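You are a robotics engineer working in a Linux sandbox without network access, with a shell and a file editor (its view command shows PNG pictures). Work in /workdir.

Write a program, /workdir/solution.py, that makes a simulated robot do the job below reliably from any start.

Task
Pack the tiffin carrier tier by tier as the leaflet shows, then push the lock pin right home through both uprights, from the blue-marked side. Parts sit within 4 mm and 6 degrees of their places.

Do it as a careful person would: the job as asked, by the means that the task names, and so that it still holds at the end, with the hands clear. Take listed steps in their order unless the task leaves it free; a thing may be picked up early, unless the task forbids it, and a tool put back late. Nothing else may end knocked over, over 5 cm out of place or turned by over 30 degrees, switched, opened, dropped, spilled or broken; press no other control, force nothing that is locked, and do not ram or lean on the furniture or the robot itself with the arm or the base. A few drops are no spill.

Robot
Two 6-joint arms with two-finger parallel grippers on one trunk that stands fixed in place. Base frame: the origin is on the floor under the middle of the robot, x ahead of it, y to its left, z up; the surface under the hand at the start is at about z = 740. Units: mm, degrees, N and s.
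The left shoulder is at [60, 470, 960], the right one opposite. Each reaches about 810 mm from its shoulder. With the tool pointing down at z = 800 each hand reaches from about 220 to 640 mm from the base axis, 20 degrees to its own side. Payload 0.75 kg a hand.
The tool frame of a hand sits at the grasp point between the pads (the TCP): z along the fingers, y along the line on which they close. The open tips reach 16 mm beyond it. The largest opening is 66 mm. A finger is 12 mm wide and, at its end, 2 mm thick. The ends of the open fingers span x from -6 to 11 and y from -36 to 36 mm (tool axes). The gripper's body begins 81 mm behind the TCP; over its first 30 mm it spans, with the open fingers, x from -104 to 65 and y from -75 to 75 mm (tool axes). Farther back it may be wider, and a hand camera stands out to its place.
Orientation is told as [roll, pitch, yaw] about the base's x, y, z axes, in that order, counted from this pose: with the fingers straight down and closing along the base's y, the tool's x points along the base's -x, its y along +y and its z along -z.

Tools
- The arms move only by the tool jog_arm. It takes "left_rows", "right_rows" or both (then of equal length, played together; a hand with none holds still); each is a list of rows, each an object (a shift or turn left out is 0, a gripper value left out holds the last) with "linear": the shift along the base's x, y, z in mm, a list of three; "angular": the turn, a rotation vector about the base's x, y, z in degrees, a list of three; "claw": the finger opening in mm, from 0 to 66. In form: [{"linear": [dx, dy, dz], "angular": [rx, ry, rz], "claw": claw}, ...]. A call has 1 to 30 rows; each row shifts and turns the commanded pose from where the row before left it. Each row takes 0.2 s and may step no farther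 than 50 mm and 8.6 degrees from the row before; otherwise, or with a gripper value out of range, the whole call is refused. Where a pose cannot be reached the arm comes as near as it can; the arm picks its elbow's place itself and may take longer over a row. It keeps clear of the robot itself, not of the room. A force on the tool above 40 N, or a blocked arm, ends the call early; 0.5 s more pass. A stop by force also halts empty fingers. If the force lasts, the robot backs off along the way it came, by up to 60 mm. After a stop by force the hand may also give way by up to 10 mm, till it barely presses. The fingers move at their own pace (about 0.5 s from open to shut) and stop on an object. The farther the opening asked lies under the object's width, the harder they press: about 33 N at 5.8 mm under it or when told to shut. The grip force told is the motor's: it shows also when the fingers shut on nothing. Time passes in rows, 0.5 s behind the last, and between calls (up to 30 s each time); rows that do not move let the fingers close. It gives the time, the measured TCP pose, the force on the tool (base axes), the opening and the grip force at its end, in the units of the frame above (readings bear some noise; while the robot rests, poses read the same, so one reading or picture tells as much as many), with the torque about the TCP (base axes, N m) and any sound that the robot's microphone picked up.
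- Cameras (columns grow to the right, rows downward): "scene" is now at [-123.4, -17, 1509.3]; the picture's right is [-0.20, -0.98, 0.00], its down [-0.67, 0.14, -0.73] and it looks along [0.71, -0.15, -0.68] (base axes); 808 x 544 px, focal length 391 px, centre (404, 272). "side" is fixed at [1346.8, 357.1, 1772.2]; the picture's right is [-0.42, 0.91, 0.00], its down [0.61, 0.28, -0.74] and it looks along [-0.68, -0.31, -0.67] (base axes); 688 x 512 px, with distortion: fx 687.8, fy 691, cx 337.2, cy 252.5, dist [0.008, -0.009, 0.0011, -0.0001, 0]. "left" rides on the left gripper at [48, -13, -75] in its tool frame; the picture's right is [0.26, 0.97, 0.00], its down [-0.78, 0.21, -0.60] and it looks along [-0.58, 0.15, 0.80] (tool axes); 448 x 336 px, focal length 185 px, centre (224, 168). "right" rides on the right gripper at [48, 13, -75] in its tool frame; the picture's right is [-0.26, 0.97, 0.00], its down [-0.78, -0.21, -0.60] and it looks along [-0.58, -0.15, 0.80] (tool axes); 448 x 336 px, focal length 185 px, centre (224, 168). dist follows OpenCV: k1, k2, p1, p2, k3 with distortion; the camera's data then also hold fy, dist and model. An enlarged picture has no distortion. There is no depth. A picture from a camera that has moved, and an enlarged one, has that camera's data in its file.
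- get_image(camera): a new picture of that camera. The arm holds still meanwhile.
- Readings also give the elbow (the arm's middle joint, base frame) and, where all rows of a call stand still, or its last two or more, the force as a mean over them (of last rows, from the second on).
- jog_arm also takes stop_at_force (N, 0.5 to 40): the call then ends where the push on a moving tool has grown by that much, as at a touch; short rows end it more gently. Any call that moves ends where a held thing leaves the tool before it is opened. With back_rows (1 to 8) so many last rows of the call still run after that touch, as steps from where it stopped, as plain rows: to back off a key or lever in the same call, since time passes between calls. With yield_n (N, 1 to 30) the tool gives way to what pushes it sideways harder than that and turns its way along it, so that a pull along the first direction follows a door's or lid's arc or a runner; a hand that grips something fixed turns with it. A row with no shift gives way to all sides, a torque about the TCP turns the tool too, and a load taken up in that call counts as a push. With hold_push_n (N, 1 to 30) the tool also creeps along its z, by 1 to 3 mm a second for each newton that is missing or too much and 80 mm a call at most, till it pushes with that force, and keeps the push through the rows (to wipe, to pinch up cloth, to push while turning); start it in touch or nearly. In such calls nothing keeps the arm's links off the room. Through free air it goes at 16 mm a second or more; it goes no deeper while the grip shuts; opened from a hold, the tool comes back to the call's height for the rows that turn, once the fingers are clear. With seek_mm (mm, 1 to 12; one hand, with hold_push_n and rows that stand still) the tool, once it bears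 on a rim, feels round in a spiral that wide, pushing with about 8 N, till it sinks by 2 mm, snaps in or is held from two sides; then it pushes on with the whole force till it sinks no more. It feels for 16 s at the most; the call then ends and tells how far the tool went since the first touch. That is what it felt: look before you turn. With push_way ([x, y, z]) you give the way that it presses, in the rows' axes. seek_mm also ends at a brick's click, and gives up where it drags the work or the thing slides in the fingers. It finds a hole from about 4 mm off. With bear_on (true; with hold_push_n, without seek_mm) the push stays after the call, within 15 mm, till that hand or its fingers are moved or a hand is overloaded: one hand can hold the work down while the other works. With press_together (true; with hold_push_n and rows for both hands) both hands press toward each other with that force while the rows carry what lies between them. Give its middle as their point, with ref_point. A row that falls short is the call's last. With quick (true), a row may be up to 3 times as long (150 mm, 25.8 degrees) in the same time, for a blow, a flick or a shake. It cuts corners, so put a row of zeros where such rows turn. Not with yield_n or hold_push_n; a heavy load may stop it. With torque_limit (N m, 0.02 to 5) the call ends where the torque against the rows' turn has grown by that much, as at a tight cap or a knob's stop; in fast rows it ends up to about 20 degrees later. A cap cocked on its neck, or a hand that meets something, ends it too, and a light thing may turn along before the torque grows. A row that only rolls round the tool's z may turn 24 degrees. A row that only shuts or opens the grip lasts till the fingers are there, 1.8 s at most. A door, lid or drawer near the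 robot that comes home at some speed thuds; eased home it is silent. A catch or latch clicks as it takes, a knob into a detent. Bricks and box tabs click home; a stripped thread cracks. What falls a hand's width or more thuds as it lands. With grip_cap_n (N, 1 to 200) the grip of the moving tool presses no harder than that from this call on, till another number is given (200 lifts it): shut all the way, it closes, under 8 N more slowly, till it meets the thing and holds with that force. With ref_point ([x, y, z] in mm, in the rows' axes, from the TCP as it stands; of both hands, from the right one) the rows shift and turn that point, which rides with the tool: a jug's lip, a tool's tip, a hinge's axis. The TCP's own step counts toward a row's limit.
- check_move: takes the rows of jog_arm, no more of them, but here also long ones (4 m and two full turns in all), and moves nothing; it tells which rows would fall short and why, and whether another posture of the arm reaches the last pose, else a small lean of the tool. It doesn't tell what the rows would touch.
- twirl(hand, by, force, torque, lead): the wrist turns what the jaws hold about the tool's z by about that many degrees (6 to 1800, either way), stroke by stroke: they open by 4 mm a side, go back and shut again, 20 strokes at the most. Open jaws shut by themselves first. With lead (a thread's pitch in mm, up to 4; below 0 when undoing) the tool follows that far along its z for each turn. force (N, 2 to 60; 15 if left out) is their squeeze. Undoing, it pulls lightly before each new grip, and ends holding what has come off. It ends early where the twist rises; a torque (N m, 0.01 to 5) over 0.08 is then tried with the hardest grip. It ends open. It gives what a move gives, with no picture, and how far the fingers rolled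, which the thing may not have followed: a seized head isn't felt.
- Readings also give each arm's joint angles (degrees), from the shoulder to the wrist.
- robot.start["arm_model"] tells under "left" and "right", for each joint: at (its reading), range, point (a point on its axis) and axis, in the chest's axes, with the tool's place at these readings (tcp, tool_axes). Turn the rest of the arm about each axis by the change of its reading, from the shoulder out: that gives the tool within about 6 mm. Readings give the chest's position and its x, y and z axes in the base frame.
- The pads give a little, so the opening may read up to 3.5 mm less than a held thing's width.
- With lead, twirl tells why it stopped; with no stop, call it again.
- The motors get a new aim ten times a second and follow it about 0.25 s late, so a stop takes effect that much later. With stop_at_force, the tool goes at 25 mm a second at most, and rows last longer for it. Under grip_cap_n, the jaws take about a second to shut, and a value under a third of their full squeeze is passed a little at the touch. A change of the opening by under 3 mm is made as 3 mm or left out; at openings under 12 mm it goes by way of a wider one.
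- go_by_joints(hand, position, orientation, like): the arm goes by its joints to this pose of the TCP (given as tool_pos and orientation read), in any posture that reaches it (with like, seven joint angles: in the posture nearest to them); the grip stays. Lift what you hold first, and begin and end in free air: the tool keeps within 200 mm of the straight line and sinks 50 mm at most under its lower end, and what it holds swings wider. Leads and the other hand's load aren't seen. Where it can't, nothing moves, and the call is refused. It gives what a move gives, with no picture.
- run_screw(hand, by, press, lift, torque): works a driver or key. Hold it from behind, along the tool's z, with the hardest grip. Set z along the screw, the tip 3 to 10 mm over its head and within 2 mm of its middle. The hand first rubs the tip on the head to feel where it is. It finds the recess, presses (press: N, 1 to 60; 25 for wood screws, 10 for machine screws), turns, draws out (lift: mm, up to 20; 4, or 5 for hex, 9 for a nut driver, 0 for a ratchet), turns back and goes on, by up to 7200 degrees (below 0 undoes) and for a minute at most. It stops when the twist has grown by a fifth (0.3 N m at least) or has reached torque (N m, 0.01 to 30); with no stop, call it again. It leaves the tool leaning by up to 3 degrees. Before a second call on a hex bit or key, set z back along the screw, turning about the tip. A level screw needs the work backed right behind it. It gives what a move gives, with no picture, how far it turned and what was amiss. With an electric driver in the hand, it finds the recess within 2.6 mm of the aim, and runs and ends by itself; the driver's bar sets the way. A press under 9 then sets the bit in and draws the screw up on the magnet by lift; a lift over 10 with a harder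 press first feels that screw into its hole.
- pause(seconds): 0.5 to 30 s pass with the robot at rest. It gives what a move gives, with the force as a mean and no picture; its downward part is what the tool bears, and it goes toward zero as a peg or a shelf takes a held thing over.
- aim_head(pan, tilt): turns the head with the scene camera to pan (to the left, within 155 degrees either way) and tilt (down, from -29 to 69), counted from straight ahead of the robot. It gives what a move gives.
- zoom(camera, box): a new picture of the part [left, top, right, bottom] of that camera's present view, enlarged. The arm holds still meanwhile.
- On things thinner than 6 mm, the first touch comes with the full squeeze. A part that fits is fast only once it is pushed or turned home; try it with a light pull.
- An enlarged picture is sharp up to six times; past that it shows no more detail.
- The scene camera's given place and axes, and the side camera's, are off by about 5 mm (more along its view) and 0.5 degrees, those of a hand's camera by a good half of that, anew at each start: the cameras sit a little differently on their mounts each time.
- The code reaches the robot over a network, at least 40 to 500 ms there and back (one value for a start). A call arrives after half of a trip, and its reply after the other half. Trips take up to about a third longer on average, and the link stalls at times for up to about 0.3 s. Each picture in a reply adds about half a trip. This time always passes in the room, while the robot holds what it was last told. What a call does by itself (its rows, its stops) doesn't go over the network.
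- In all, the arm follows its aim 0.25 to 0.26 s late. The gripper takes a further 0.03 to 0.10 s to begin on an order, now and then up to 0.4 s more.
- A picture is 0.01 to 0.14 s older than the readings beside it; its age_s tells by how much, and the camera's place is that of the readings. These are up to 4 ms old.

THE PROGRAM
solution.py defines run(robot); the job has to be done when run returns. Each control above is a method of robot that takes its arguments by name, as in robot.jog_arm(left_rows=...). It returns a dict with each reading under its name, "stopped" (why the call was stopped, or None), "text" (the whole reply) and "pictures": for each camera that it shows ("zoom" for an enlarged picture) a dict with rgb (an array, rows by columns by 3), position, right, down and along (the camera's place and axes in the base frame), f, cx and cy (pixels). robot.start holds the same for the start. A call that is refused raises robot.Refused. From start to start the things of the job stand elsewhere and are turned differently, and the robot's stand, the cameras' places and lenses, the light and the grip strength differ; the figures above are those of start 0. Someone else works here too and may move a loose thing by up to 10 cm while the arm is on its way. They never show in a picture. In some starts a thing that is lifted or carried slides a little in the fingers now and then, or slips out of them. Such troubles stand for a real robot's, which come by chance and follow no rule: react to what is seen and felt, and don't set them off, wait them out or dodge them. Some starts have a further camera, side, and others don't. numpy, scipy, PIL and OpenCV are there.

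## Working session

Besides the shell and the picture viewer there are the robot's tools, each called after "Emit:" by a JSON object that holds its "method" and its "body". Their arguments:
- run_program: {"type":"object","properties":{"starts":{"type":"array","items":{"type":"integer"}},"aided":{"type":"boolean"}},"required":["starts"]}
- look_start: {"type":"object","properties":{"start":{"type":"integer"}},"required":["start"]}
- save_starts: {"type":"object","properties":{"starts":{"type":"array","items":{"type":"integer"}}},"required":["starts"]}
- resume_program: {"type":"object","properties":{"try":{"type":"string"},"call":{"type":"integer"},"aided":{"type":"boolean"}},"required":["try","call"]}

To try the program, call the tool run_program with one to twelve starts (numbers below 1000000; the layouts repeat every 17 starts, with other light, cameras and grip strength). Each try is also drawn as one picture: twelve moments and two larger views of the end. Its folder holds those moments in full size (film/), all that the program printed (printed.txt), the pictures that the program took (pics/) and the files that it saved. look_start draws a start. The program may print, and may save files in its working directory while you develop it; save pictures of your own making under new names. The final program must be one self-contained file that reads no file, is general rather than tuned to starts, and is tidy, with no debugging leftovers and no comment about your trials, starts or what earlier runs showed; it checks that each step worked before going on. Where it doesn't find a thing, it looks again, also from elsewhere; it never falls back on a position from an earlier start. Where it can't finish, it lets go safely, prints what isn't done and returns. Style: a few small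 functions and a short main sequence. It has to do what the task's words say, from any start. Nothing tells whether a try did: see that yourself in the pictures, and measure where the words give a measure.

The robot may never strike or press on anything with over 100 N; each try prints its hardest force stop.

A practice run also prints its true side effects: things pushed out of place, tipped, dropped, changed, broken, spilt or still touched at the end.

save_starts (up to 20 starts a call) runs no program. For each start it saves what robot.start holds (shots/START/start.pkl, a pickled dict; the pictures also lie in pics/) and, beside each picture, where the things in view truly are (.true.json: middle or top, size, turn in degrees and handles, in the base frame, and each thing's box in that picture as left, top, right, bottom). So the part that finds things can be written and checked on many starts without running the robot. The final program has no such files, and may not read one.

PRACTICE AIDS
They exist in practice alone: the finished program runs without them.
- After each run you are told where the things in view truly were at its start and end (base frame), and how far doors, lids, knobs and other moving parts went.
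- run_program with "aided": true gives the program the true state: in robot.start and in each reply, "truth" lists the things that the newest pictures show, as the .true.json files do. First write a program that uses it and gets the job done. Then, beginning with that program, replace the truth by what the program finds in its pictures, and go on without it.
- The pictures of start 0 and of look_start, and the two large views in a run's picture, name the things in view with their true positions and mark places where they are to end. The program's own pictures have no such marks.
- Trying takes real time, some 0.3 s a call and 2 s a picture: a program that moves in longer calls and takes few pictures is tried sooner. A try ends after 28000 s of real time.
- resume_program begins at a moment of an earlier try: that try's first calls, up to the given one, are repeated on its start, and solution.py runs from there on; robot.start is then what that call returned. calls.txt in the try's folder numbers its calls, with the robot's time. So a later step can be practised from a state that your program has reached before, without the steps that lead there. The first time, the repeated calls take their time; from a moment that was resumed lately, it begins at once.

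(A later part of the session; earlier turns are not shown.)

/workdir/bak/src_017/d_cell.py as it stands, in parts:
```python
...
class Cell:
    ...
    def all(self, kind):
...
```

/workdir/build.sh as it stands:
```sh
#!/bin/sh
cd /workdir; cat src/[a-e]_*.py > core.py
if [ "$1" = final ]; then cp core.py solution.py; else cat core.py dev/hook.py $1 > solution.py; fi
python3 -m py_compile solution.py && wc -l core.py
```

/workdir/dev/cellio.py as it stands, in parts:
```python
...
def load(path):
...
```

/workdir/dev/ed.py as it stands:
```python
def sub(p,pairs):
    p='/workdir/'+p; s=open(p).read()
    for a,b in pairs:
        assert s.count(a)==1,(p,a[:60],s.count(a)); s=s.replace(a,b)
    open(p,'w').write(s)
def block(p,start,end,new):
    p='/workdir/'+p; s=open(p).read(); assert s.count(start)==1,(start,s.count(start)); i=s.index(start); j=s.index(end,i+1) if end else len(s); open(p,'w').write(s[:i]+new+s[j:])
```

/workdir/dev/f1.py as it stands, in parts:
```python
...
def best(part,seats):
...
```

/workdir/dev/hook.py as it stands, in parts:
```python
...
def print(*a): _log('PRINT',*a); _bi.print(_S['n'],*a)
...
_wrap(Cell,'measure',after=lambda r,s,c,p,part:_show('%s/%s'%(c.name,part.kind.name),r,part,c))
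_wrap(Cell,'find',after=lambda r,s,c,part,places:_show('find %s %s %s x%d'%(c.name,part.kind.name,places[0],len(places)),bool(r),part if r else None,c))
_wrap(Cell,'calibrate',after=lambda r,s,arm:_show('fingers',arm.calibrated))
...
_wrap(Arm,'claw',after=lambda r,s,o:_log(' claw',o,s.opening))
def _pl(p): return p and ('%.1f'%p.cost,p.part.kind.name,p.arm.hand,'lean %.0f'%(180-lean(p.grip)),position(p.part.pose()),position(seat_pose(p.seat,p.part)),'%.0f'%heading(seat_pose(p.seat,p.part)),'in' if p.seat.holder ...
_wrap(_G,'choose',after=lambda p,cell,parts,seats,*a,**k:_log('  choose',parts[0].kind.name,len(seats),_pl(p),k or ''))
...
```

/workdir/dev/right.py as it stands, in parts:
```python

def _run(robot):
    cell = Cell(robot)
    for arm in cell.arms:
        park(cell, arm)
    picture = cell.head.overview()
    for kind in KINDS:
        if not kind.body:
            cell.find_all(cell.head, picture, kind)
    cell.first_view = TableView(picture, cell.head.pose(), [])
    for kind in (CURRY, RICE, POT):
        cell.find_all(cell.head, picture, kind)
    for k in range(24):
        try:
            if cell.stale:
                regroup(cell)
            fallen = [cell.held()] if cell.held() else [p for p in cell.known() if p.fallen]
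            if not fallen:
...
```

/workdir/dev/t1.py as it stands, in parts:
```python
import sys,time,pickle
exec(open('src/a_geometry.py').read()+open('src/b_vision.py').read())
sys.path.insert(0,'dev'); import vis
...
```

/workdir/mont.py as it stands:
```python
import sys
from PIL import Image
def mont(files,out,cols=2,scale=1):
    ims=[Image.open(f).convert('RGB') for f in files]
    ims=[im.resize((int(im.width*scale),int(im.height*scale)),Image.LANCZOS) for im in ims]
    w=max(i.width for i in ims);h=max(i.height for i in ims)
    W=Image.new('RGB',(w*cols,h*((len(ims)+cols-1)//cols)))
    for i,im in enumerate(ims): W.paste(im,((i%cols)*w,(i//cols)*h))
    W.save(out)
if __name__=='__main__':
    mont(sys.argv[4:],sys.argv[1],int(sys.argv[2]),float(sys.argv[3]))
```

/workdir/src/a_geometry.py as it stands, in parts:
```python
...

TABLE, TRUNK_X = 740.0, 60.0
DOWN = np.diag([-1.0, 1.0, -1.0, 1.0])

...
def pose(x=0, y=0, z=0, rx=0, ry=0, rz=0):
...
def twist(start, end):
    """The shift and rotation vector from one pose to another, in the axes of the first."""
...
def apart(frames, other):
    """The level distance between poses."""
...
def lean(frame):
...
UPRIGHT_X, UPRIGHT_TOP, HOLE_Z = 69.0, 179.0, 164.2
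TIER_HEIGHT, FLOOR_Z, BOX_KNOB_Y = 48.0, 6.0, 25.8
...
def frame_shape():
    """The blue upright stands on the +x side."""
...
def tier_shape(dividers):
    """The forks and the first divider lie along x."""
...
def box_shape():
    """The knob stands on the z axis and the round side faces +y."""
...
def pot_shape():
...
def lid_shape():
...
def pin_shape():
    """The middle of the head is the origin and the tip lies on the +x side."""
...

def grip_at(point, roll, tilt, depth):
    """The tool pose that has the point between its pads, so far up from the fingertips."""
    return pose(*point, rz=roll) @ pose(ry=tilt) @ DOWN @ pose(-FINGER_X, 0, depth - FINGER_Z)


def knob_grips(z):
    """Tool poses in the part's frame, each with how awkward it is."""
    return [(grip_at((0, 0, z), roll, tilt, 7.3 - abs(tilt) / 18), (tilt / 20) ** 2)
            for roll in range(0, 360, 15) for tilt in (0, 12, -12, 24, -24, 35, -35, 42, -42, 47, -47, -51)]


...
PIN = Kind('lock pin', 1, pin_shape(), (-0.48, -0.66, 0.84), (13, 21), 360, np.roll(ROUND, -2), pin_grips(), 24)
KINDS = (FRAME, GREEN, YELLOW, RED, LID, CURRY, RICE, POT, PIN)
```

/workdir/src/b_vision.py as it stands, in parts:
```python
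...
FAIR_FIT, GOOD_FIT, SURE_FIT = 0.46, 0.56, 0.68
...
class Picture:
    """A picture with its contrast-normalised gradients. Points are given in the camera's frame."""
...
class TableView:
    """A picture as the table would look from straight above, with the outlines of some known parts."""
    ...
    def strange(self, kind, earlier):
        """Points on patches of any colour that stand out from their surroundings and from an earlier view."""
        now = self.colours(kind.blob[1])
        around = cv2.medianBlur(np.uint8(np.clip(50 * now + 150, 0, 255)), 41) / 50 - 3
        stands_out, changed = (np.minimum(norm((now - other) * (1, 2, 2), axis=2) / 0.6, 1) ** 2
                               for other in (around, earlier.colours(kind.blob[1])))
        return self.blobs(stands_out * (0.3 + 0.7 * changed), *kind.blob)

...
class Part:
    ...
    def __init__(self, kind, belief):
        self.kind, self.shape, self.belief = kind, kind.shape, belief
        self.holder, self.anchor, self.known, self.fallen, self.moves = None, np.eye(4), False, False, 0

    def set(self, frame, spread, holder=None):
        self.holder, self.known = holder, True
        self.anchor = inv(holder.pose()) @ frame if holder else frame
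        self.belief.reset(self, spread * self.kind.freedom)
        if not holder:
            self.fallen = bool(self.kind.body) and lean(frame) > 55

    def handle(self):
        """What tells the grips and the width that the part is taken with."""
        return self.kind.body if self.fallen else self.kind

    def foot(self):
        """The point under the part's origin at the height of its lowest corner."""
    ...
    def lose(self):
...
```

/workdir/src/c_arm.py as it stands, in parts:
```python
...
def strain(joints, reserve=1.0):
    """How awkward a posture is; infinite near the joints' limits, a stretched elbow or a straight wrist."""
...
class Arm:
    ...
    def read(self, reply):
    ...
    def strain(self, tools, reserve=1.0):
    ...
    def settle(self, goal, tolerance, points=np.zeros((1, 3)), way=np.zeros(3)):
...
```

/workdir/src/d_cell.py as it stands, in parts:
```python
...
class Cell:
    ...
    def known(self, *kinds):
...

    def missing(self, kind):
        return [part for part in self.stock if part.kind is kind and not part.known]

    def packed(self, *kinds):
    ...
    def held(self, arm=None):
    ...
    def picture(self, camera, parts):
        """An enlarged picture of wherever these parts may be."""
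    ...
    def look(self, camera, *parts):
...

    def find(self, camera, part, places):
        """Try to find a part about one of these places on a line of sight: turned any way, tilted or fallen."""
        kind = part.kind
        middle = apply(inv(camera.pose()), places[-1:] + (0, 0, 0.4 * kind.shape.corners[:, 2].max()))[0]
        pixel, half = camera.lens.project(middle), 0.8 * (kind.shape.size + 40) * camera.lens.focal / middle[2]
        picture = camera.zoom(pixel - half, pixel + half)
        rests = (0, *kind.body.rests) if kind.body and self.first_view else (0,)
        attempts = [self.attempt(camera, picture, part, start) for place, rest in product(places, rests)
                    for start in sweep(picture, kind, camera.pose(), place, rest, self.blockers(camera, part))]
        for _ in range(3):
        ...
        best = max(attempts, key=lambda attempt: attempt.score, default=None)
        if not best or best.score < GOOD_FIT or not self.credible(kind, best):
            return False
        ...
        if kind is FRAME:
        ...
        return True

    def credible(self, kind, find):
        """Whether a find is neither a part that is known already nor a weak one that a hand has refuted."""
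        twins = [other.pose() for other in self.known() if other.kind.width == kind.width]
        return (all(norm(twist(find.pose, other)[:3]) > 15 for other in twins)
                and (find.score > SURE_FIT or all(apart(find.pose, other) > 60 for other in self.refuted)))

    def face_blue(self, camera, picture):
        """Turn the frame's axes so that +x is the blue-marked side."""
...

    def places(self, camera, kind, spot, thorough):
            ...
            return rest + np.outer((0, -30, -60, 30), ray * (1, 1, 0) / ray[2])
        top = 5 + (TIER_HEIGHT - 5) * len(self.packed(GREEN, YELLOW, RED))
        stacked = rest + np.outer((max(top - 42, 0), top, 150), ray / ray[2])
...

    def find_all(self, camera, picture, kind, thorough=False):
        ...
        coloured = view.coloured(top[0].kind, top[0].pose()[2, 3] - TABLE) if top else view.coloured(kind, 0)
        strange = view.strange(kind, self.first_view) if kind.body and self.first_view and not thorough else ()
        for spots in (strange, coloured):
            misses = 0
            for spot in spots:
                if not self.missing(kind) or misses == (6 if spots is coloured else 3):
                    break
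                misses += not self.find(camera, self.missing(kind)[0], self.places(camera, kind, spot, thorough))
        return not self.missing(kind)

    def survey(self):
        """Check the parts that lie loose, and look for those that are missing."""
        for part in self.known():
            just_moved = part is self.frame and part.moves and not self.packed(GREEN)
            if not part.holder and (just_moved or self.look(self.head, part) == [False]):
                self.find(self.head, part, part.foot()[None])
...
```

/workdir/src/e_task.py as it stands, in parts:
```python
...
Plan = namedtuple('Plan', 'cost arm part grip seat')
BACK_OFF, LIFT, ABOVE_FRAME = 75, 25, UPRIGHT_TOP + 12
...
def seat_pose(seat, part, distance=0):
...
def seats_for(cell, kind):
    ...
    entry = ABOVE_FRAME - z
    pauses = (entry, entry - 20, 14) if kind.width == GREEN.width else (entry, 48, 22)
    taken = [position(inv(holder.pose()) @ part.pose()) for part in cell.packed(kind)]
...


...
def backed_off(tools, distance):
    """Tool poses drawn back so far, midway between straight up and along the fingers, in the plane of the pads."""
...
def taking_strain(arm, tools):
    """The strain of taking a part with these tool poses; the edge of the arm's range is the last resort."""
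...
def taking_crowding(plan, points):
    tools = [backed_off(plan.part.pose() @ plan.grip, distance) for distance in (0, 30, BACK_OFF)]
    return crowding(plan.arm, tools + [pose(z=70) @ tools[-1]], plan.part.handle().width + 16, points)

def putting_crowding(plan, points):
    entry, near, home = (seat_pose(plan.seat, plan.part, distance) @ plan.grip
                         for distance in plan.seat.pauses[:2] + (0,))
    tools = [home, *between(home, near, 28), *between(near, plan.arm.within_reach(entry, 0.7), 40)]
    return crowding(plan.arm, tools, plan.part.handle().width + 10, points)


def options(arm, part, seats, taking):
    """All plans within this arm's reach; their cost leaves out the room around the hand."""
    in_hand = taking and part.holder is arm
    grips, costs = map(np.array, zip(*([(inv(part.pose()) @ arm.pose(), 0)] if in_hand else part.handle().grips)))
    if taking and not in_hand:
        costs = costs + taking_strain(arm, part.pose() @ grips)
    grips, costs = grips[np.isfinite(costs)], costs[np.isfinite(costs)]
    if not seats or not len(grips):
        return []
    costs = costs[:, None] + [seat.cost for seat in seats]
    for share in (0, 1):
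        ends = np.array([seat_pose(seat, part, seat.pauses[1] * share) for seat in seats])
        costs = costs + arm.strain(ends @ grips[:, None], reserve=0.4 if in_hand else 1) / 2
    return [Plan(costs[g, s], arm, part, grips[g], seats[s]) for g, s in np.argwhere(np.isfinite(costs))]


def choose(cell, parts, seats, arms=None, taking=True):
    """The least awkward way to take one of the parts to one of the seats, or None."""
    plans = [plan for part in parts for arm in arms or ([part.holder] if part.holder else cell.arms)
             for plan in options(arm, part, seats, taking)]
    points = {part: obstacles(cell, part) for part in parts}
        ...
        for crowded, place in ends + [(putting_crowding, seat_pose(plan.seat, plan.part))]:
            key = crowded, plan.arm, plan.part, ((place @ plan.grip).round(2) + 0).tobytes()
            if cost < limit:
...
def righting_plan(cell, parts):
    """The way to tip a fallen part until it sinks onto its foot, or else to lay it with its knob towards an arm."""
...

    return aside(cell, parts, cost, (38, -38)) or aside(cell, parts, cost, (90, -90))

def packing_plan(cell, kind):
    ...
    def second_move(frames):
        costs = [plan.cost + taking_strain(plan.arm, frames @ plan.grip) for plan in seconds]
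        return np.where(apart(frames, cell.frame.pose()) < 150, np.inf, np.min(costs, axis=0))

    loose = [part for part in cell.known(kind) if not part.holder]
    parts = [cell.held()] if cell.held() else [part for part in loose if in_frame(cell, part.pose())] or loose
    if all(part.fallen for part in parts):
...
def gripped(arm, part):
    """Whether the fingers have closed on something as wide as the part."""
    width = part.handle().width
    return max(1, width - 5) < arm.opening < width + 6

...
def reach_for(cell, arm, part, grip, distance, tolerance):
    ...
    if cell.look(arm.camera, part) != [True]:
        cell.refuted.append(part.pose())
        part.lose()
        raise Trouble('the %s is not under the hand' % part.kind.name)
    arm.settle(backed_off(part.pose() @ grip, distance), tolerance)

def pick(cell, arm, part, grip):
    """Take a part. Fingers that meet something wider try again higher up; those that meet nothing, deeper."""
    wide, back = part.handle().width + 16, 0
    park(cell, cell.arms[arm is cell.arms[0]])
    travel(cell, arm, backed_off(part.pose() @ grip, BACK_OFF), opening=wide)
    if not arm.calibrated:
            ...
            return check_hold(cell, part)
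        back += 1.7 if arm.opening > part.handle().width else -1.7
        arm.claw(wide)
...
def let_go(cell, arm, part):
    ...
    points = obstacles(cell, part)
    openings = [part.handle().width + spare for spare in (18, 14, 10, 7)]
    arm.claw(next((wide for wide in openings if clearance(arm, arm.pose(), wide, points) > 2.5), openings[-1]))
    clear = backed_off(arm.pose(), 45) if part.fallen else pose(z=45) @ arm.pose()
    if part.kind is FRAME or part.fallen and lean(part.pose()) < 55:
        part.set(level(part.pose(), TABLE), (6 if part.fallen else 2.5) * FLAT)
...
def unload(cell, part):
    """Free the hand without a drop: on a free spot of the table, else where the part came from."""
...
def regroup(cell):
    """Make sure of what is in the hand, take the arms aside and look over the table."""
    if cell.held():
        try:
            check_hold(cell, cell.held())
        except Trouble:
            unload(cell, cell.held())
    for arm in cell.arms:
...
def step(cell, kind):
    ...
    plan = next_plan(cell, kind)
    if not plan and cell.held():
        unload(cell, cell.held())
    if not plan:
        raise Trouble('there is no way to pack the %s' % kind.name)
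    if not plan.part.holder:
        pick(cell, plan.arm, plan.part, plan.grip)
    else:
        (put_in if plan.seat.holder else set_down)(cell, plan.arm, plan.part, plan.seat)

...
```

```bash
cd /workdir && python3 - <<'E'
import sys,re; sys.path.insert(0,'dev')
from ed import *
block('src/a_geometry.py','def knob_grips(z):','KINDS = (','''def knob_grips(z, width):
    return [Grip(grip_at((0, 0, z), roll, tilt, 7.3 - abs(tilt) / 18), width, (tilt / 20) ** 2)
            for roll in range(0, 360, 15) for tilt in (0, 12, -12, 24, -24, 35, -35, 42, -42, 47, -47, -51)]


def wall_grips():
    return [Grip(pose(rz=side + aside) @ grip_at((59, 0, 36), roll, tilt, 11), 2, (tilt / 10) ** 2 + (aside / 30) ** 2)
            for side, aside, roll, tilt in product((90, -90), range(-40, 41, 10), (90, -90), (0, 10, -10, 20, -20))]


def upright_grips():
    return [Grip(grip_at((x, 0, 156), roll, tilt, 8 + abs(tilt) / 5), 3, (tilt / 20) ** 2)
            for x, roll, tilt in product((UPRIGHT_X, -UPRIGHT_X), (90, -90), range(-45, 46, 15))]


def pin_grips():
    return [Grip(grip_at((-3, 0, 0), roll, tilt, 3.3 - abs(tilt) / 15), 24, (tilt / 15) ** 2 + (roll > 0))
            for roll, tilt in product((0, 180), range(-30, 31, 10))]


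def fallen_pot_grips():
    return [Grip(grip_at((0, 0, 11), roll + askew, tilt, 7), 42, abs(askew) / 15)
            for roll, askew, tilt in product((90, -90), (0, 15, -15), range(-165, 181, 15))]


def fallen_box_grips():
    """Across lid and bottom from the round side or the straight one, and across both sides from below."""
    spots = [(pose(0, -BOX_KNOB_Y, 10.5, rz=angle) @ pose(y=46, rx=-90), 21) for angle in (0, 25, -25)]
    spots += [(pose(x, 11 - BOX_KNOB_Y, 10.5, rx=90), 21) for x in (20, -20)] + [(pose(0, 3, 6, rx=180), 50)]
    return [Grip(spot @ pose(rx=askew) @ grip_at((0, 0, 0), roll, tilt, 7), width, (tilt / 20) ** 2 + abs(askew) / 5)
            for (spot, width), askew, roll, tilt in product(spots, (0, 12, -12), (0, 180), (0, 20, -20))]


# Colours are logarithms relative to the table's: brightness, red over green, blue over green.
# The blob is the radius and the height of the coloured patch. A part looks the same again after the turn.
# Freedom tells which of its three shifts and three turns matter. Falls are the angles that it may lie at after a drop.
Kind = namedtuple('Kind', 'name count shape colour blob turn freedom grips falls fallen_grips', defaults=[(), []])
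PALE, STEEL = (0.3, -0.15, 0.3), (0.25, -0.17, 0.35)
COLOUR_SLACK = {PALE: (0.25, 0.09, 0.12), STEEL: (0.35, 0.11, 0.11)}
ANY, ROUND, FLAT = np.ones(6), np.array([1, 1, 1, 1, 1, 0.01]), np.array([1, 1, 0.05, 0.02, 0.02, 1])
FRAME = Kind('frame', 1, frame_shape(), STEEL, (58, 4), 180, ANY, upright_grips())
GREEN = Kind('green tier', 1, tier_shape([0]), (-0.38, -0.68, 0.04), (62, 36), 180, ANY, wall_grips())
YELLOW = GREEN._replace(name='yellow tier', shape=tier_shape([0, 90]), colour=(-0.25, 0.02, -0.65))
RED = GREEN._replace(name='red tier', colour=(-0.75, 0.73, 0.18))
LID = Kind('lid', 1, lid_shape(), PALE, (58, 14), 1, ROUND, knob_grips(17, 26))
RICE = Kind('rice box', 2, box_shape(), PALE, (30, 26), 360, ANY, knob_grips(29, 15),
            (90, -90, 145, -150), fallen_box_grips())
CURRY = RICE._replace(name='curry box', colour=(-0.31, 0.29, -0.49))
POT = Kind('chutney pot', 4, pot_shape(), (-0.46, -0.48, -0.42), (21, 26), 1, ROUND, knob_grips(29, 15),
           (90, 140, 180), fallen_pot_grips())
PIN = Kind('lock pin', 1, pin_shape(), (-0.48, -0.66, 0.84), (13, 21), 360, np.roll(ROUND, -2), pin_grips())
TIERS = (GREEN, YELLOW, RED)
''')
sub('src/a_geometry.py',[("def grip_at(point, roll, tilt, depth):","""# A grip is a tool pose in the part's frame, the width that the fingers close on, and how awkward it is.
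Grip = namedtuple('Grip', 'tool width cost')


def grip_at(point, roll, tilt, depth):""")])
sub('src/b_vision.py',[
("""        self.holder, self.anchor, self.known, self.fallen, self.moves = None, np.eye(4), False, False, 0
""","""        self.holder, self.anchor, self.known = None, np.eye(4), False
        self.fallen, self.held_width, self.moves = False, 0, 0
"""),
("bool(self.kind.body) and","bool(self.kind.falls) and"),
('''    def handle(self):
        """What tells the grips and the width that the part is taken with."""
        return self.kind.body if self.fallen else self.kind

''',''),
])
sub('src/d_cell.py',[
("rests = (0, *kind.body.rests) if kind.body and self.first_view else (0,)","rests = (0, *kind.falls) if self.first_view else (0,)"),
("if kind.body and self.first_view and","if kind.falls and self.first_view and"),
('''        """Whether a find is neither a part that is known already nor a weak one that a hand has refuted."""
        twins = [other.pose() for other in self.known() if other.kind.width == kind.width]
        return (all(norm(twist(find.pose, other)[:3]) > 15 for other in twins)
                and (find.score > SURE_FIT or all(apart(find.pose, other) > 60 for other in self.refuted)))
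''','''        """Whether a find is good enough and no known part. It takes more if it lies fallen or a hand has refuted it."""
        others = [other.pose() for other in self.known() if kind is not FRAME and other is not self.frame]
        refuted = any(apart(find.pose, other) < 60 for other in self.refuted)
        needed = SURE_FIT if refuted else (GOOD_FIT + SURE_FIT) / 2 if lean(find.pose) > FALLEN_LEAN else GOOD_FIT
        return find.score > needed and all(norm(twist(find.pose, other)[:3]) > 15 for other in others)
'''),
("if not best or best.score < GOOD_FIT or not self.credible","if not best or not self.credible"),
])
sub('src/a_geometry.py',[("TABLE, TRUNK_X = 740.0, 60.0\n","TABLE, TRUNK_X, FALLEN_LEAN = 740.0, 60.0, 55.0\n")])
sub('src/b_vision.py',[("lean(frame) > 55","lean(frame) > FALLEN_LEAN")])
sub('src/e_task.py',[
("lean(part.pose()) < 55","lean(part.pose()) < FALLEN_LEAN"),
("if kind.width == GREEN.width else","if kind in TIERS else"),
("backed_off(plan.part.pose() @ plan.grip, distance)","backed_off(plan.part.pose() @ plan.grip.tool, distance)"),
("plan.part.handle().width + 16","plan.grip.width + 16"),
("plan.part.handle().width + 10","plan.grip.width + 10"),
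("seat_pose(plan.seat, plan.part, distance) @ plan.grip\n","seat_pose(plan.seat, plan.part, distance) @ plan.grip.tool\n"),
("((place @ plan.grip).round(2)","((place @ plan.grip.tool).round(2)"),
("frames @ plan.grip)","frames @ plan.grip.tool)"),
("""    width = part.handle().width
    return max(1, width - 5) < arm.opening < width + 6""","    return max(1, part.held_width - 5) < arm.opening < part.held_width + 6"),
("arm.settle(backed_off(part.pose() @ grip, distance)","arm.settle(backed_off(part.pose() @ grip.tool, distance)"),
("wide, back = part.handle().width + 16, 0","part.held_width, wide, back = grip.width, grip.width + 16, 0"),
("backed_off(part.pose() @ grip, BACK_OFF)","backed_off(part.pose() @ grip.tool, BACK_OFF)"),
("arm.opening > part.handle().width else","arm.opening > grip.width else"),
("[part.handle().width + spare for spare in (18, 14, 10, 7)]","[min(part.held_width + spare, 66) for spare in (18, 14, 10, 7)]"),
("    return aside(cell, parts, cost, (38, -38)) or aside(cell, parts, cost, (90, -90))",
 "    return next(filter(None, (aside(cell, parts, cost, (rest, -rest)) for rest in (38, 90, 145))), None)"),
])
block('src/e_task.py','def options(arm','def choose(','''def options(arm, part, seats, taking):
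    """All plans within this arm's reach; their cost leaves out the room around the hand."""
    in_hand = taking and part.holder is arm
    grips = part.kind.grips + part.kind.fallen_grips * part.fallen
    if in_hand:
        grips = [Grip(inv(part.pose()) @ arm.pose(), part.held_width, 0)]
    tools, _, costs = map(np.array, zip(*grips))
    if taking and not in_hand:
        costs = costs + taking_strain(arm, part.pose() @ tools)
    usable = np.flatnonzero(np.isfinite(costs))
    if not seats or not len(usable):
        return []
    costs = costs[usable, None] + [seat.cost for seat in seats]
    for share in (0, 1):
        ends = np.array([seat_pose(seat, part, seat.pauses[1] * share) for seat in seats])
        costs = costs + arm.strain(ends @ tools[usable, None], reserve=0.4 if in_hand else 1) / 2
    return [Plan(costs[g, s], arm, part, grips[usable[g]], seats[s]) for g, s in np.argwhere(np.isfinite(costs))]


''')
for f in ('src/d_cell.py','src/e_task.py'):
    s=open(f).read().replace('packed(GREEN, YELLOW, RED)','packed(*TIERS)'); open(f,'w').write(s)
sub('dev/hook.py',[("180-lean(p.grip))","180-lean(p.grip.tool)),p.grip.width")])
s=open('dev/right.py').read().replace('kind.body','kind.falls'); open('dev/right.py','w').write(s)
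E
grep -n "\.width\|handle()" src/*.py | cut -c1-120; grep -n -A3 "^TIERS" src/a_geometry.py; ./build.sh dev/right.py; cat > /tmp/t.py <<'E'
import sys,time; sys.path.insert(0,'/workdir/dev')
from cellio import *
c=load('/workdir/runs/026_start0/cell0045.pkl')
p=[p for p in c.known(POT) if p.fallen][0]
t=time.time(); pl=righting_plan(c,[p]); print(pl and (pl.cost,pl.arm.hand,pl.grip.width,pl.seat.place),time.time()-t)
E
python3 /tmp/t.py
```

```text
src/e_task.py:101:    return crowding(plan.arm, tools + [pose(z=70) @ tools[-1]], plan.grip.width + 16, points)
src/e_task.py:108:    return crowding(plan.arm, tools, plan.grip.width + 10, points)
src/e_task.py:340:    part.held_width, wide, back = grip.width, grip.width + 16, 0
src/e_task.py:355:        back += 1.7 if arm.opening > grip.width else -1.7
360:TIERS = (GREEN, YELLOW, RED)
361-KINDS = (FRAME, GREEN, YELLOW, RED, LID, CURRY, RICE, POT, PIN)
1688 core.pyTraceback (most recent call last):
  File "/tmp/t.py", line 5, in <module>
    t=time.time(); pl=righting_plan(c,[p]); print(pl and (pl.cost,pl.arm.hand,pl.grip.width,pl.seat.place),time.time()-t)
                      ~~~~~~~~~~~~~^^^^^^^
  File "/workdir/core.py", line 1331, in righting_plan
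    return next(filter(None, (aside(cell, parts, cost, (rest, -rest)) for rest in (38, 90, 145))), None)
  File "/workdir/core.py", line 1331, in <genexpr>
    return next(filter(None, (aside(cell, parts, cost, (rest, -rest)) for rest in (38, 90, 145))), None)
                              ~~~~~^^^^^^^^^^^^^^^^^^^^^^^^^^^^^^^^^^
  File "/workdir/core.py", line 1283, in aside
    plans = [choose(cell, [part], table_seats(cell, part, cost, rest)) for part, rest in product(parts, rests)]
             ~~~~~~^^^^^^^^^^^^^^^^^^^^^^^^^^^^^^^^^^^^^^^^^^^^^^^^^^^
  File "/workdir/core.py", line 1263, in choose
    for plan in options(arm, part, seats, taking)]
                ~~~~~~~^^^^^^^^^^^^^^^^^^^^^^^^^^
  File "/workdir/core.py", line 1244, in options
    grips = part.kind.grips + part.kind.fallen_grips * part.fallen
                              ~~~~~~~~~~~~~~~~~~~~~~~^~~~~~~~~~~~~
TypeError: can't multiply sequence by non-int of type 'numpy.bool'
```

```bash
cd /workdir && python3 - <<'E'
import sys,re; sys.path.insert(0,'dev')
from ed import *
sub('src/b_vision.py',[("bool(self.kind.falls) and lean(frame) > FALLEN_LEAN","bool(self.kind.falls and lean(frame) > FALLEN_LEAN)")])
E
./build.sh dev/right.py; python3 /tmp/t.py
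```

```text
1688 core.py
(np.float64(10.327098096913437), 'left', 15, array([[ -0.3,   0.8,  -0.6, 473. ],
       [ -1. ,  -0.2,   0.2, 388.1],
       [  0. ,   0.6,   0.8, 751.7],
       [  0. ,   0. ,   0. ,   1. ]])) 3.9703080654144287
```

Emit:
{"method": "resume_program", "body": {"try": "024_start0", "call": 80, "aided": true}}

```text
start 0: the program ran to its end; ended at 549 s after 134 calls; force stops 0; side effects: none; picture: runs/027_start0/film.png
truly, at the start (base frame, mm): tiffin frame middle [528.0, -103.0, 829.0], turned -121.0 degrees; green tier middle [397.0, 118.0, 773.0], turned 47.0 degrees; rice box middle [398.0, -572.0, 757.0], turned -169.0 degrees; rice box middle [584.0, -439.0, 766.0], turned -90.0 degrees; yellow tier middle [392.0, 264.0, 773.0], turned -43.0 degrees; chutney pot middle [352.0, -58.0, 757.0], turned 2.0 degrees; chutney pot middle [429.0, -345.0, 766.0], turned 83.0 degrees; chutney pot middle [427.0, -406.0, 766.0], turned -90.0 degrees; chutney pot middle [354.0, -163.0, 757.0], turned -118.0 degrees; red tier middle [538.0, 269.0, 773.0], turned 47.0 degrees; curry box middle [548.0, -328.0, 766.0], turned 169.0 degrees; curry box middle [504.0, -439.0, 766.0], turned -90.0 degrees; tiffin lid middle [609.0, 77.0, 762.0], turned -172.0 degrees; lock pin middle [363.0, -372.0, 761.0], turned 93.0 degrees; pot board middle [475.0, -370.0, 750.0], turned -90.0 degrees; tier board middle [468.0, 194.0, 744.0], turned -88.0 degrees
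truly, at the end (base frame, mm): tiffin frame middle [528.0, -103.0, 829.0], turned -121.0 degrees; green tier middle [397.0, 118.0, 773.0], turned 47.0 degrees; rice box middle [398.0, -572.0, 757.0], turned -169.0 degrees; rice box middle [584.0, -439.0, 766.0], turned -90.0 degrees; yellow tier middle [392.0, 264.0, 773.0], turned -43.0 degrees; chutney pot middle [498.0, 549.0, 757.0], turned -19.0 degrees; chutney pot middle [429.0, -345.0, 766.0], turned 83.0 degrees; chutney pot middle [427.0, -406.0, 766.0], turned -90.0 degrees; chutney pot middle [321.0, -110.0, 757.0], turned -131.0 degrees; red tier middle [538.0, 269.0, 773.0], turned 47.0 degrees; curry box middle [497.0, -292.0, 766.0], turned 171.0 degrees; curry box middle [504.0, -439.0, 766.0], turned -90.0 degrees; tiffin lid middle [609.0, 77.0, 762.0], turned -172.0 degrees; lock pin middle [363.0, -372.0, 761.0], turned 89.0 degrees
134 [('curry box', 0), ('curry box', 0), ('rice box', 0), ('rice box', 0), ('chutney pot', 0), ('chutney pot', 0), ('chutney pot', 0), ('chutney pot', 1)]
```

Emit:
{"method": "resume_program", "body": {"try": "024_start3", "call": 110, "aided": true}}

```text
start 3: the program ran to its end; ended at 652 s after 146 calls; force stops 0; side effects: none; picture: runs/028_start3/film.png
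truly, at the start (base frame, mm): tiffin frame middle [490.0, -77.0, 829.0], turned 11.0 degrees; green tier middle [452.0, 177.0, 773.0], turned 47.0 degrees; rice box middle [634.0, -54.0, 757.0], turned 85.0 degrees; rice box middle [655.0, -413.0, 762.0], turned -174.0 degrees; yellow tier middle [446.0, 323.0, 773.0], turned -43.0 degrees; chutney pot middle [631.0, -324.0, 762.0], turned -22.0 degrees; chutney pot middle [427.0, -284.0, 766.0], turned -90.0 degrees; chutney pot middle [440.0, -344.0, 766.0], turned -2.0 degrees; chutney pot middle [665.0, -219.0, 757.0], turned 62.0 degrees; red tier middle [592.0, 329.0, 773.0], turned 47.0 degrees; curry box middle [504.0, -251.0, 766.0], turned -90.0 degrees; curry box middle [464.0, -516.0, 757.0], turned -28.0 degrees; tiffin lid middle [598.0, 182.0, 762.0], turned -88.0 degrees; lock pin middle [363.0, -322.0, 761.0], turned 91.0 degrees; tier board middle [522.0, 253.0, 744.0], turned -88.0 degrees; pot board middle [475.0, -320.0, 750.0], turned -90.0 degrees
truly, at the end (base frame, mm): tiffin frame middle [490.0, -77.0, 829.0], turned 11.0 degrees; green tier middle [452.0, 177.0, 773.0], turned 47.0 degrees; rice box middle [634.0, -54.0, 757.0], turned 85.0 degrees; rice box middle [409.0, 519.0, 757.0], turned -1.0 degrees; yellow tier middle [446.0, 323.0, 773.0], turned -43.0 degrees; chutney pot middle [631.0, -324.0, 762.0], turned -22.0 degrees; chutney pot middle [314.0, -139.0, 757.0], turned -177.0 degrees; chutney pot middle [479.0, -538.0, 757.0], turned -124.0 degrees; chutney pot middle [665.0, -219.0, 757.0], turned 62.0 degrees; red tier middle [592.0, 329.0, 773.0], turned 47.0 degrees; curry box middle [504.0, -251.0, 766.0], turned -90.0 degrees; curry box middle [357.0, 129.0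, 761.0], turned 107.0 degrees; tiffin lid middle [598.0, 182.0, 762.0], turned -88.0 degrees; lock pin middle [363.0, -322.0, 761.0], turned 90.0 degrees
146 [('curry box', 10), ('curry box', 0), ('rice box', 0), ('rice box', 0), ('chutney pot', 0), ('chutney pot', 0), ('chutney pot', 17), ('chutney pot', 0)]
```

Emit:
{"method": "resume_program", "body": {"try": "024_start8", "call": 112, "aided": true}}

```text
start 8: the program ran to its end; ended at 714 s after 130 calls; force stops 0; side effects: tiffin chutney0 on the floor; tiffin chutney1 is still touched; picture: runs/029_start8/film.png
truly, at the start (base frame, mm): tiffin frame middle [552.0, 30.0, 829.0], turned 98.0 degrees; green tier middle [393.0, 276.0, 773.0], turned 47.0 degrees; rice box middle [379.0, 32.0, 757.0], turned 50.0 degrees; rice box middle [608.0, -312.0, 766.0], turned -56.0 degrees; yellow tier middle [387.0, 422.0, 773.0], turned -43.0 degrees; chutney pot middle [298.0, -250.0, 757.0], turned -2.0 degrees; chutney pot middle [427.0, -184.0, 766.0], turned -90.0 degrees; chutney pot middle [465.0, -261.0, 766.0], turned -62.0 degrees; chutney pot middle [421.0, -418.0, 757.0], turned 4.0 degrees; red tier middle [533.0, 428.0, 773.0], turned 47.0 degrees; curry box middle [504.0, -151.0, 766.0], turned -90.0 degrees; curry box middle [532.0, -424.0, 757.0], turned 167.0 degrees; tiffin lid middle [539.0, 282.0, 762.0], turned -88.0 degrees; lock pin middle [363.0, -222.0, 761.0], turned 91.0 degrees; tier board middle [463.0, 352.0, 744.0], turned -88.0 degrees; pot board middle [475.0, -220.0, 750.0], turned -90.0 degrees
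truly, at the end (base frame, mm): tiffin frame middle [552.0, 30.0, 829.0], turned 98.0 degrees; green tier middle [393.0, 276.0, 773.0], turned 47.0 degrees; rice box middle [448.0, 632.0, 766.0], turned -146.0 degrees; rice box middle [608.0, -312.0, 766.0], turned -56.0 degrees; yellow tier middle [387.0, 422.0, 773.0], turned -43.0 degrees; chutney pot middle [279.0, 100.0, 17.0], turned 19.0 degrees; chutney pot middle [148.0, 83.0, 70.0], turned 16.0 degrees; chutney pot middle [465.0, -261.0, 766.0], turned -62.0 degrees; chutney pot middle [421.0, -418.0, 757.0], turned 4.0 degrees; red tier middle [533.0, 428.0, 773.0], turned 47.0 degrees; curry box middle [504.0, -151.0, 766.0], turned -90.0 degrees; curry box middle [358.0, 132.0, 766.0], turned -150.0 degrees; tiffin lid middle [539.0, 282.0, 762.0], turned -88.0 degrees; lock pin middle [363.0, -222.0, 761.0], turned 89.0 degrees
68 T the curry box is not under the hand
97 T the rice box is not under the hand
130 no plan
130 [('curry box', 0), ('curry box', False), ('rice box', 0), ('rice box', False), ('chutney pot', 0), ('chutney pot', 0), ('chutney pot', 167), ('chutney pot', 107)]
```

```bash
cd /workdir && grep -E "True|PLAN|PRINT|left/|right/" runs/029_start8/log.txt | grep -v -E "scene/|tier|lid|pin" | cut -c1-215; cd runs/029_start8; python3 ../../mont.py /tmp/v.png 4 0.55 $(grep -E "(left/|right/|find.*True).*l(8|9|1[0-9])[0-9]\.|(left|right)/" log.txt | awk '{printf "o%04d.jpg\n",$1}' | sort -u | head -8)
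```

```text
  6  252    find scene frame [551.1  35.6 740. ] x1 True sc 0.79 0.78 0.78 n 415 d [-0.1  1.8  1.  -8.9 -1.2 18.4] err [-5.1  7.5  0.5] h0.8 l0.0/0
 12  252    find scene curry box [ 537.5 -107.1  745. ] x1 True sc 0.83 0.83 0.83 n 173 d [ 8.3  3.7  7.   0.1 -0.2 10. ] err [ 5.1  7.5 -2.7] h0.1 l0.0/0
 25  252    find scene rice box [ 613.1 -307.4  745. ] x1 True sc 0.78 0.78 0.78 n 184 d [-5.6 -3.7  6.3  0.  -0.1 -0. ] err [ 5.3  7.7 -2.8] h0.5 l0.0/0
 32  252    find scene chutney pot [ 415.1 -402.7  745. ] x1 True sc 0.76 0.76 0.75 n 139 d [15.2  7.  -6.3 23.6 -7.8  0.2] err [1.7 9.2 3.3] h-0.0 l0.0/0
 33  252    find scene chutney pot [ 464.9 -251.5  745. ] x1 True sc 0.72 0.72 0.72 n 139 d [ 15.8   2.    5.6   0.1 -23.8   0.1] err [ 6.6  6.2 -4.2] h0.0 l0.0/0
 36  252    find scene chutney pot [763.3 155.  745. ] x1 True sc 0.66 0.64 0.63 n 92 d [-25.2 -12.1 -29.5   2.4   0.3   0. ] err [275.8 413.4   4.1] h0.0 l166.7/0
 40  252    find scene chutney pot [739.9 145.7 745. ] x1 True sc 0.79 0.78 0.74 n 34 d [ 0.9  0.2  2.2  4.4 -4.2  0. ] err [335.  421.1  -4.6] h0.0 l107.5/0
 54  252    find scene curry box [ 403.3 -505.6  745. ] x1 True sc 0.68 0.67 0.65 n 114 d [ 0.9  0.3 22.5  0.1  0.1  0. ] err [ -66.9 -354.1   -4.1] h107.6 l136.4/0
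 63  252 PLAN ('3.3', 'curry box', 'right', 'lean 90', 21, array([ 428.7, -494.3,  772.5]), array([ 469.4, -501.4,  752.9]), '-135', 'table 1.4') 38.00000000000001
 67  505    fingers True sc 0.91 n 74 d [ 0.1  1.9  1.4  0.  -0.1 -0.2] 
 68  505    right/curry box False sc 0.36 0.33 0.32 n 146 d [ 39.1   5.6 -78.   14.4   0.9 -14.1] err [ -66.9 -354.1   -4.1] h107.6 l136.4/0
 68  505 PRINT T the curry box is not under the hand
 93  516    find scene rice box [ 405.1 -505.9  745. ] x1 True sc 0.70 0.69 0.63 n 114 d [ 2.9  0.1 14.5 -0.   0.4  0. ] err [-173.6 -192.4   -3.6] h68.2 l141.0/0
 93  516 PLAN ('3.5', 'rice box', 'right', 'lean 90', 21, array([ 428.3, -493.1,  773.9]), array([ 469.4, -501.4,  752.9]), '-135', 'table 1.4') 38.00000000000001
 97  597    right/rice box False sc 0.39 0.32 0.27 n 180 d [ 38.8 -16.1 -45.5  11.1 -18.8  -1.5] err [-173.6 -192.4   -3.6] h68.2 l141.0/0
 97  597 PRINT T the rice box is not under the hand
130  607 PLAN None None
130  607 PRINT no plan
130  607 PRINT [('curry box', 0), ('curry box', False), ('rice box', 0), ('rice box', False), ('chutney pot', 0), ('chutney pot', 0), ('chutney pot', 167), ('chutney pot', 107)]
```

View /tmp/v.png

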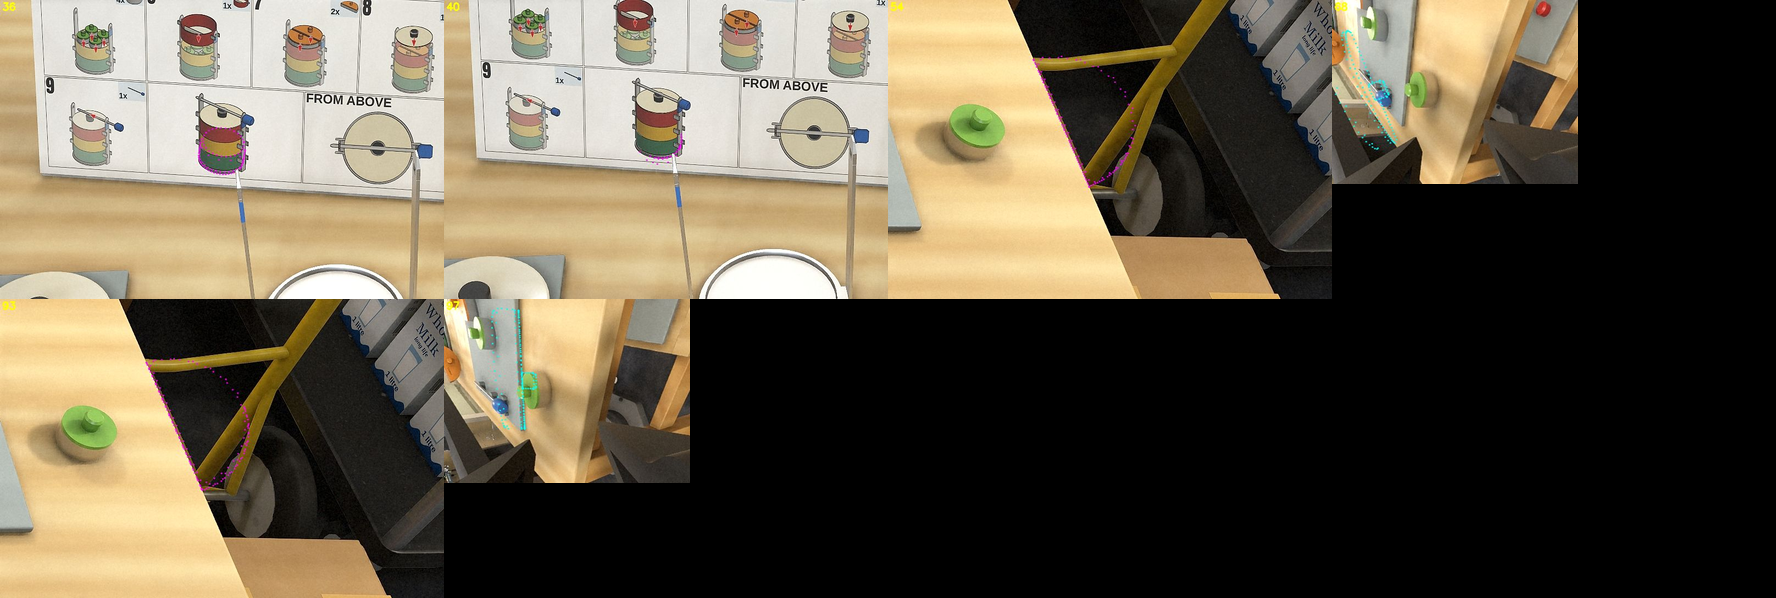

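```bash
cd /workdir && grep -E "find.*(curry|rice)" runs/029_start8/log.txt | awk '$1<66' | cut -c1-120
```

```text
 12  252    find scene curry box [ 537.5 -107.1  745. ] x1 True sc 0.83 0.83 0.83 n 173 d [ 8.3  3.7  7.   0.1 -0.2 10. 
 13  252    find scene curry box [ 537.5 -107.1  745. ] x1 False sc 0.82 0.82 0.82 n 173 d [ 7.9 -2.9  4.7 -0.3  7.7 -7.
 14  252    find scene curry box [ 537.5 -107.1  745. ] x1 False sc 0.82 0.82 0.82 n 172 d [-1.  -4.6  5.5  0.1 -0.1 -0.
 15  252    find scene curry box [ 537.5 -107.1  745. ] x1 False sc 0.83 0.82 0.82 n 167 d [  4.8  -2.4   8.5  -6.9 -16.
 16  252    find scene curry box [ 505.8 -146.9  745. ] x1 False sc 0.85 0.84 0.84 n 168 d [-2.6  3.8  6.4  8.2  7.4  1.
 17  252    find scene curry box [ 257.5 -548.6  745. ] x1 False sc 0.54 0.54 0.52 n 127 d [-3.4 -2.7 -3.1  0.   0.  -0.
 18  252    find scene curry box [757.6 153.7 745. ] x1 False sc 0.64 0.62 0.60 n 143 d [-65.1   5.5  43.3  -1.6   7.6  
 19  252    find scene curry box [ 716.2 -523.9  745. ] x1 False sc 0.58 0.58 0.58 n 174 d [-6.4  4.1  0.1  0.   0.  -0.
 20  252    find scene curry box [228.4 604.4 745. ] x1 False sc 0.39 0.39 0.39 n 110 d [-7.2 -1.1  2.  -0.2 -0.   0. ] 
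 21  252    find scene curry box [ 598.  -164.9  745. ] x1 False sc 0.38 0.36 0.36 n 116 d [ -4.7  -6.5  -6.9 -10.7   6.
 22  252    find scene rice box [760.9 154.3 745. ] x1 False sc 0.64 0.58 0.58 n 144 d [-65.9   3.8  47.   -1.6   7.5   
 23  252    find scene rice box [ 465.  -251.7  745. ] x1 False sc 0.33 0.33 0.33 n 165 d [-4.1 -6.2 -3.6  2.  -0.6  9.3
 24  252    find scene rice box [559. -92. 745.] x1 False sc 0.63 0.62 0.62 n 111 d [  5.4 -20.4 -25.5   0.   -0.2   0.1
 25  252    find scene rice box [ 613.1 -307.4  745. ] x1 True sc 0.78 0.78 0.78 n 184 d [-5.6 -3.7  6.3  0.  -0.1 -0. ]
 26  252    find scene rice box [566.6 584.8 745. ] x1 False sc 0.40 0.39 0.39 n 186 d [ 16.3   9.1 -14.9   8.2  17.3   
 27  252    find scene rice box [745.3 216.4 745. ] x1 False sc 0.49 0.49 0.49 n 114 d [-1.8 -0.4 -8.4  0.1 -0.5  0. ] 
 28  252    find scene rice box [719.1 -61.8 745. ] x1 False sc 0.50 0.50 0.50 n 126 d [ 0.2 -0.9 -3.  -0.6 -2.3  0.8] 
 29  252    find scene rice box [732.   79.5 745. ] x1 False sc 0.51 0.49 0.49 n 118 d [ 18.2  -9.7 -23.3  -1.8  -7.    
 30  252    find scene rice box [701.1 574.  745. ] x1 False sc 0.50 0.48 0.48 n 140 d [11.7  0.1 12.1  7.1 -0.5  1.2] 
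 31  252    find scene rice box [764.3 575.9 745. ] x1 False sc 0.41 0.41 0.40 n 192 d [-2.4  1.7 -0.  -0.  -0.   0. ] 
 54  252    find scene curry box [ 403.3 -505.6  745. ] x1 True sc 0.68 0.67 0.65 n 114 d [ 0.9  0.3 22.5  0.1  0.1  0. 
 55  252    find scene rice box [ 561.  -663.6  745. ] x1 False sc 0.56 0.56 0.56 n 173 d [-23.2  16.    0.6   0.   -0. 
 56  252    find scene rice box [ 476.3 -561.8  745. ] x1 False sc 0.70 0.67 0.62 n 51 d [-2.2  2.6 -8.4  8.9 -8.3  1. ]
 57  252    find scene rice box [ 716.7 -503.3  745. ] x1 False sc 0.58 0.58 0.58 n 177 d [-0.3 -1.2 -0.5 -0.4  0.   0.1
 58  252    find scene rice box [566.8 584.2 745. ] x1 False sc 0.42 0.36 0.36 n 178 d [ 31.6  14.4 -21.5  12.5  15.8   
 59  252    find scene rice box [746.2 219.4 745. ] x1 False sc 0.50 0.49 0.49 n 108 d [  2.7   1.9 -13.8   3.5  -0.9   
 60  252    find scene rice box [732.7  82.8 745. ] x1 False sc 0.51 0.51 0.51 n 133 d [  3.4  -1.2 -34.9   0.   -0.1   
 61  252    find scene rice box [720.1 -61.1 745. ] x1 False sc 0.50 0.50 0.50 n 129 d [-1.4  0.2  0.6 -0.   0.   0. ] 
 62  252    find scene rice box [704.2 573.8 745. ] x1 False sc 0.52 0.52 0.52 n 145 d [-1.5  0.3  5.7 -0.  -0.1  0. ] 
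 63  252    find scene rice box [781.4 575.5 745. ] x1 False sc 0.41 0.39 0.39 n 190 d [ -3.3   2.   -9.2 -15.3   1.7   
```

```bash
cd /workdir && python3 - <<'E'
import sys,re; sys.path.insert(0,'dev')
from ed import *
sub('src/b_vision.py',[("stands_out * (0.3 + 0.7 * changed)","stands_out * changed")])
sub('src/d_cell.py',[
("def find(self, camera, part, places):","def find(self, camera, part, places, rests=(0,)):"),
("        rests = (0, *kind.falls) if self.first_view else (0,)\n",""),
('''        for spots in (strange, coloured):
            misses = 0
            for spot in spots:
                if not self.missing(kind) or misses == (6 if spots is coloured else 3):
                    break
                misses += not self.find(camera, self.missing(kind)[0], self.places(camera, kind, spot, thorough))
''','''        for spots, rests, patience in ((strange, (0, *kind.falls), 4), (coloured, (0,), 6)):
            for spot in spots:
                if not self.missing(kind) or not patience:
                    break
                places = self.places(camera, kind, spot, thorough)
                patience -= not self.find(camera, self.missing(kind)[0], places, rests)
'''),
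('''    def face_blue(self''','''    def refute(self, part):
        self.refuted.append(part.pose())
        part.lose()

    def face_blue(self'''),
("a hand has refuted it.","it was refuted before."),
])
sub('src/e_task.py',[("""        cell.refuted.append(part.pose())
        part.lose()
""","""        cell.refute(part)
"""),
("""    if not plan and cell.held():
        unload(cell, cell.held())
    if not plan:
        raise""","""    if not plan:
        for part in cell.loose(kind) * (not cell.held()):
            cell.refute(part)
        if cell.held():
            unload(cell, cell.held())
        raise"""),
("    loose = [part for part in cell.known(kind) if not part.holder]\n","    loose = cell.loose(kind)\n"),
])
sub('src/d_cell.py',[("    def missing(self, kind):","""    def loose(self, *kinds):
        return [part for part in self.known(*kinds) if not part.holder]

    def missing(self, kind):"""),
("""        for part in self.known():
            just_moved""","""        for part in self.loose():
            just_moved"""),
("if not part.holder and (just_moved or self.look(self.head, part) == [False]):","if just_moved or self.look(self.head, part) == [False]:")])
sub('src/e_task.py',[("""        for part in cell.loose(kind) * (not cell.held()):
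            cell.refute(part)
        if cell.held():
            unload(cell, cell.held())
""","""        if cell.held():
            unload(cell, cell.held())
        else:
            cell.refute(cell.loose(kind)[0])
""")])
sub('dev/hook.py',[("after=lambda r,s,c,part,places:","after=lambda r,s,c,part,places,*a:")])
sub('dev/right.py',[("TableView(picture, cell.head.pose(), [])","_first(cell, picture)"),("def _run(robot):",'''def _first(cell, picture):
    import glob
    best = None
    for f in glob.glob('/workdir/runs/%s/cell*.pkl' % _STAGE):
        rgb, fo, cen, cam, _ = _pk.load(open(f, 'rb'))['view']
        d = abs(rgb - picture.rgb).mean()
        if not best or d < best[0]:
            best = d, TableView(Picture(dict(rgb=rgb, f=fo, cx=cen[0], cy=cen[1])), cell.head.pose(), [])
    return best[1]


_STAGE = '024_*'


def _run(robot):''')])
E
./build.sh dev/right.py; python3 dev/strange.py
```

```text
1695 core.py
023_start35/cell0439 chutney pot rank 0 d 26 | colour (0, 368)
019_start10/cell0315 rice box rank 0 d 21 | colour (0, 15)
024_start0/cell0021 chutney pot rank 0 d 8 | colour (0, 18)
024_start0/cell0021 chutney pot rank 3 d 13 | colour (2, 16)
024_start3/cell0025 rice box rank 2 d 21 | colour (4, 5)
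024_start3/cell0025 chutney pot rank 1 d 10 | colour (1, 8)
024_start3/cell0025 curry box rank 0 d 8 | colour (0, 3)
024_start8/cell0022 rice box rank 0 d 13 | colour (6, 27)
024_start8/cell0022 curry box rank 1 d 19 | colour (9, 6)
```

Emit:
{"method": "resume_program", "body": {"try": "024_start8", "call": 112, "aided": true}}

```text
start 8: the program ran to its end; ended at 577 s after 171 calls; force stops 0; side effects: tiffin chutney0 on the floor; tiffin chutney1 is still touched; picture: runs/030_start8/film.png
truly, at the start (base frame, mm): tiffin frame middle [552.0, 30.0, 829.0], turned 98.0 degrees; green tier middle [393.0, 276.0, 773.0], turned 47.0 degrees; rice box middle [379.0, 32.0, 757.0], turned 50.0 degrees; rice box middle [608.0, -312.0, 766.0], turned -56.0 degrees; yellow tier middle [387.0, 422.0, 773.0], turned -43.0 degrees; chutney pot middle [298.0, -250.0, 757.0], turned -2.0 degrees; chutney pot middle [427.0, -184.0, 766.0], turned -90.0 degrees; chutney pot middle [465.0, -261.0, 766.0], turned -62.0 degrees; chutney pot middle [421.0, -418.0, 757.0], turned 4.0 degrees; red tier middle [533.0, 428.0, 773.0], turned 47.0 degrees; curry box middle [504.0, -151.0, 766.0], turned -90.0 degrees; curry box middle [532.0, -424.0, 757.0], turned 167.0 degrees; tiffin lid middle [539.0, 282.0, 762.0], turned -88.0 degrees; lock pin middle [363.0, -222.0, 761.0], turned 91.0 degrees; tier board middle [463.0, 352.0, 744.0], turned -88.0 degrees; pot board middle [475.0, -220.0, 750.0], turned -90.0 degrees
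truly, at the end (base frame, mm): tiffin frame middle [552.0, 30.0, 829.0], turned 98.0 degrees; green tier middle [393.0, 276.0, 773.0], turned 47.0 degrees; rice box middle [416.0, 635.0, 757.0], turned -32.0 degrees; rice box middle [608.0, -312.0, 766.0], turned -56.0 degrees; yellow tier middle [387.0, 422.0, 773.0], turned -43.0 degrees; chutney pot middle [465.0, -261.0, 766.0], turned -62.0 degrees; chutney pot middle [421.0, -418.0, 757.0], turned 4.0 degrees; red tier middle [533.0, 428.0, 773.0], turned 47.0 degrees; curry box middle [504.0, -151.0, 766.0], turned -90.0 degrees; curry box middle [350.0, 154.0, 757.0], turned 6.0 degrees; tiffin lid middle [539.0, 282.0, 762.0], turned -88.0 degrees; lock pin middle [363.0, -222.0, 761.0], turned 89.0 degrees
171 [('curry box', 0), ('curry box', 0), ('rice box', 0), ('rice box', False), ('chutney pot', 0), ('chutney pot', 0), ('chutney pot', False), ('chutney pot', False)]
```

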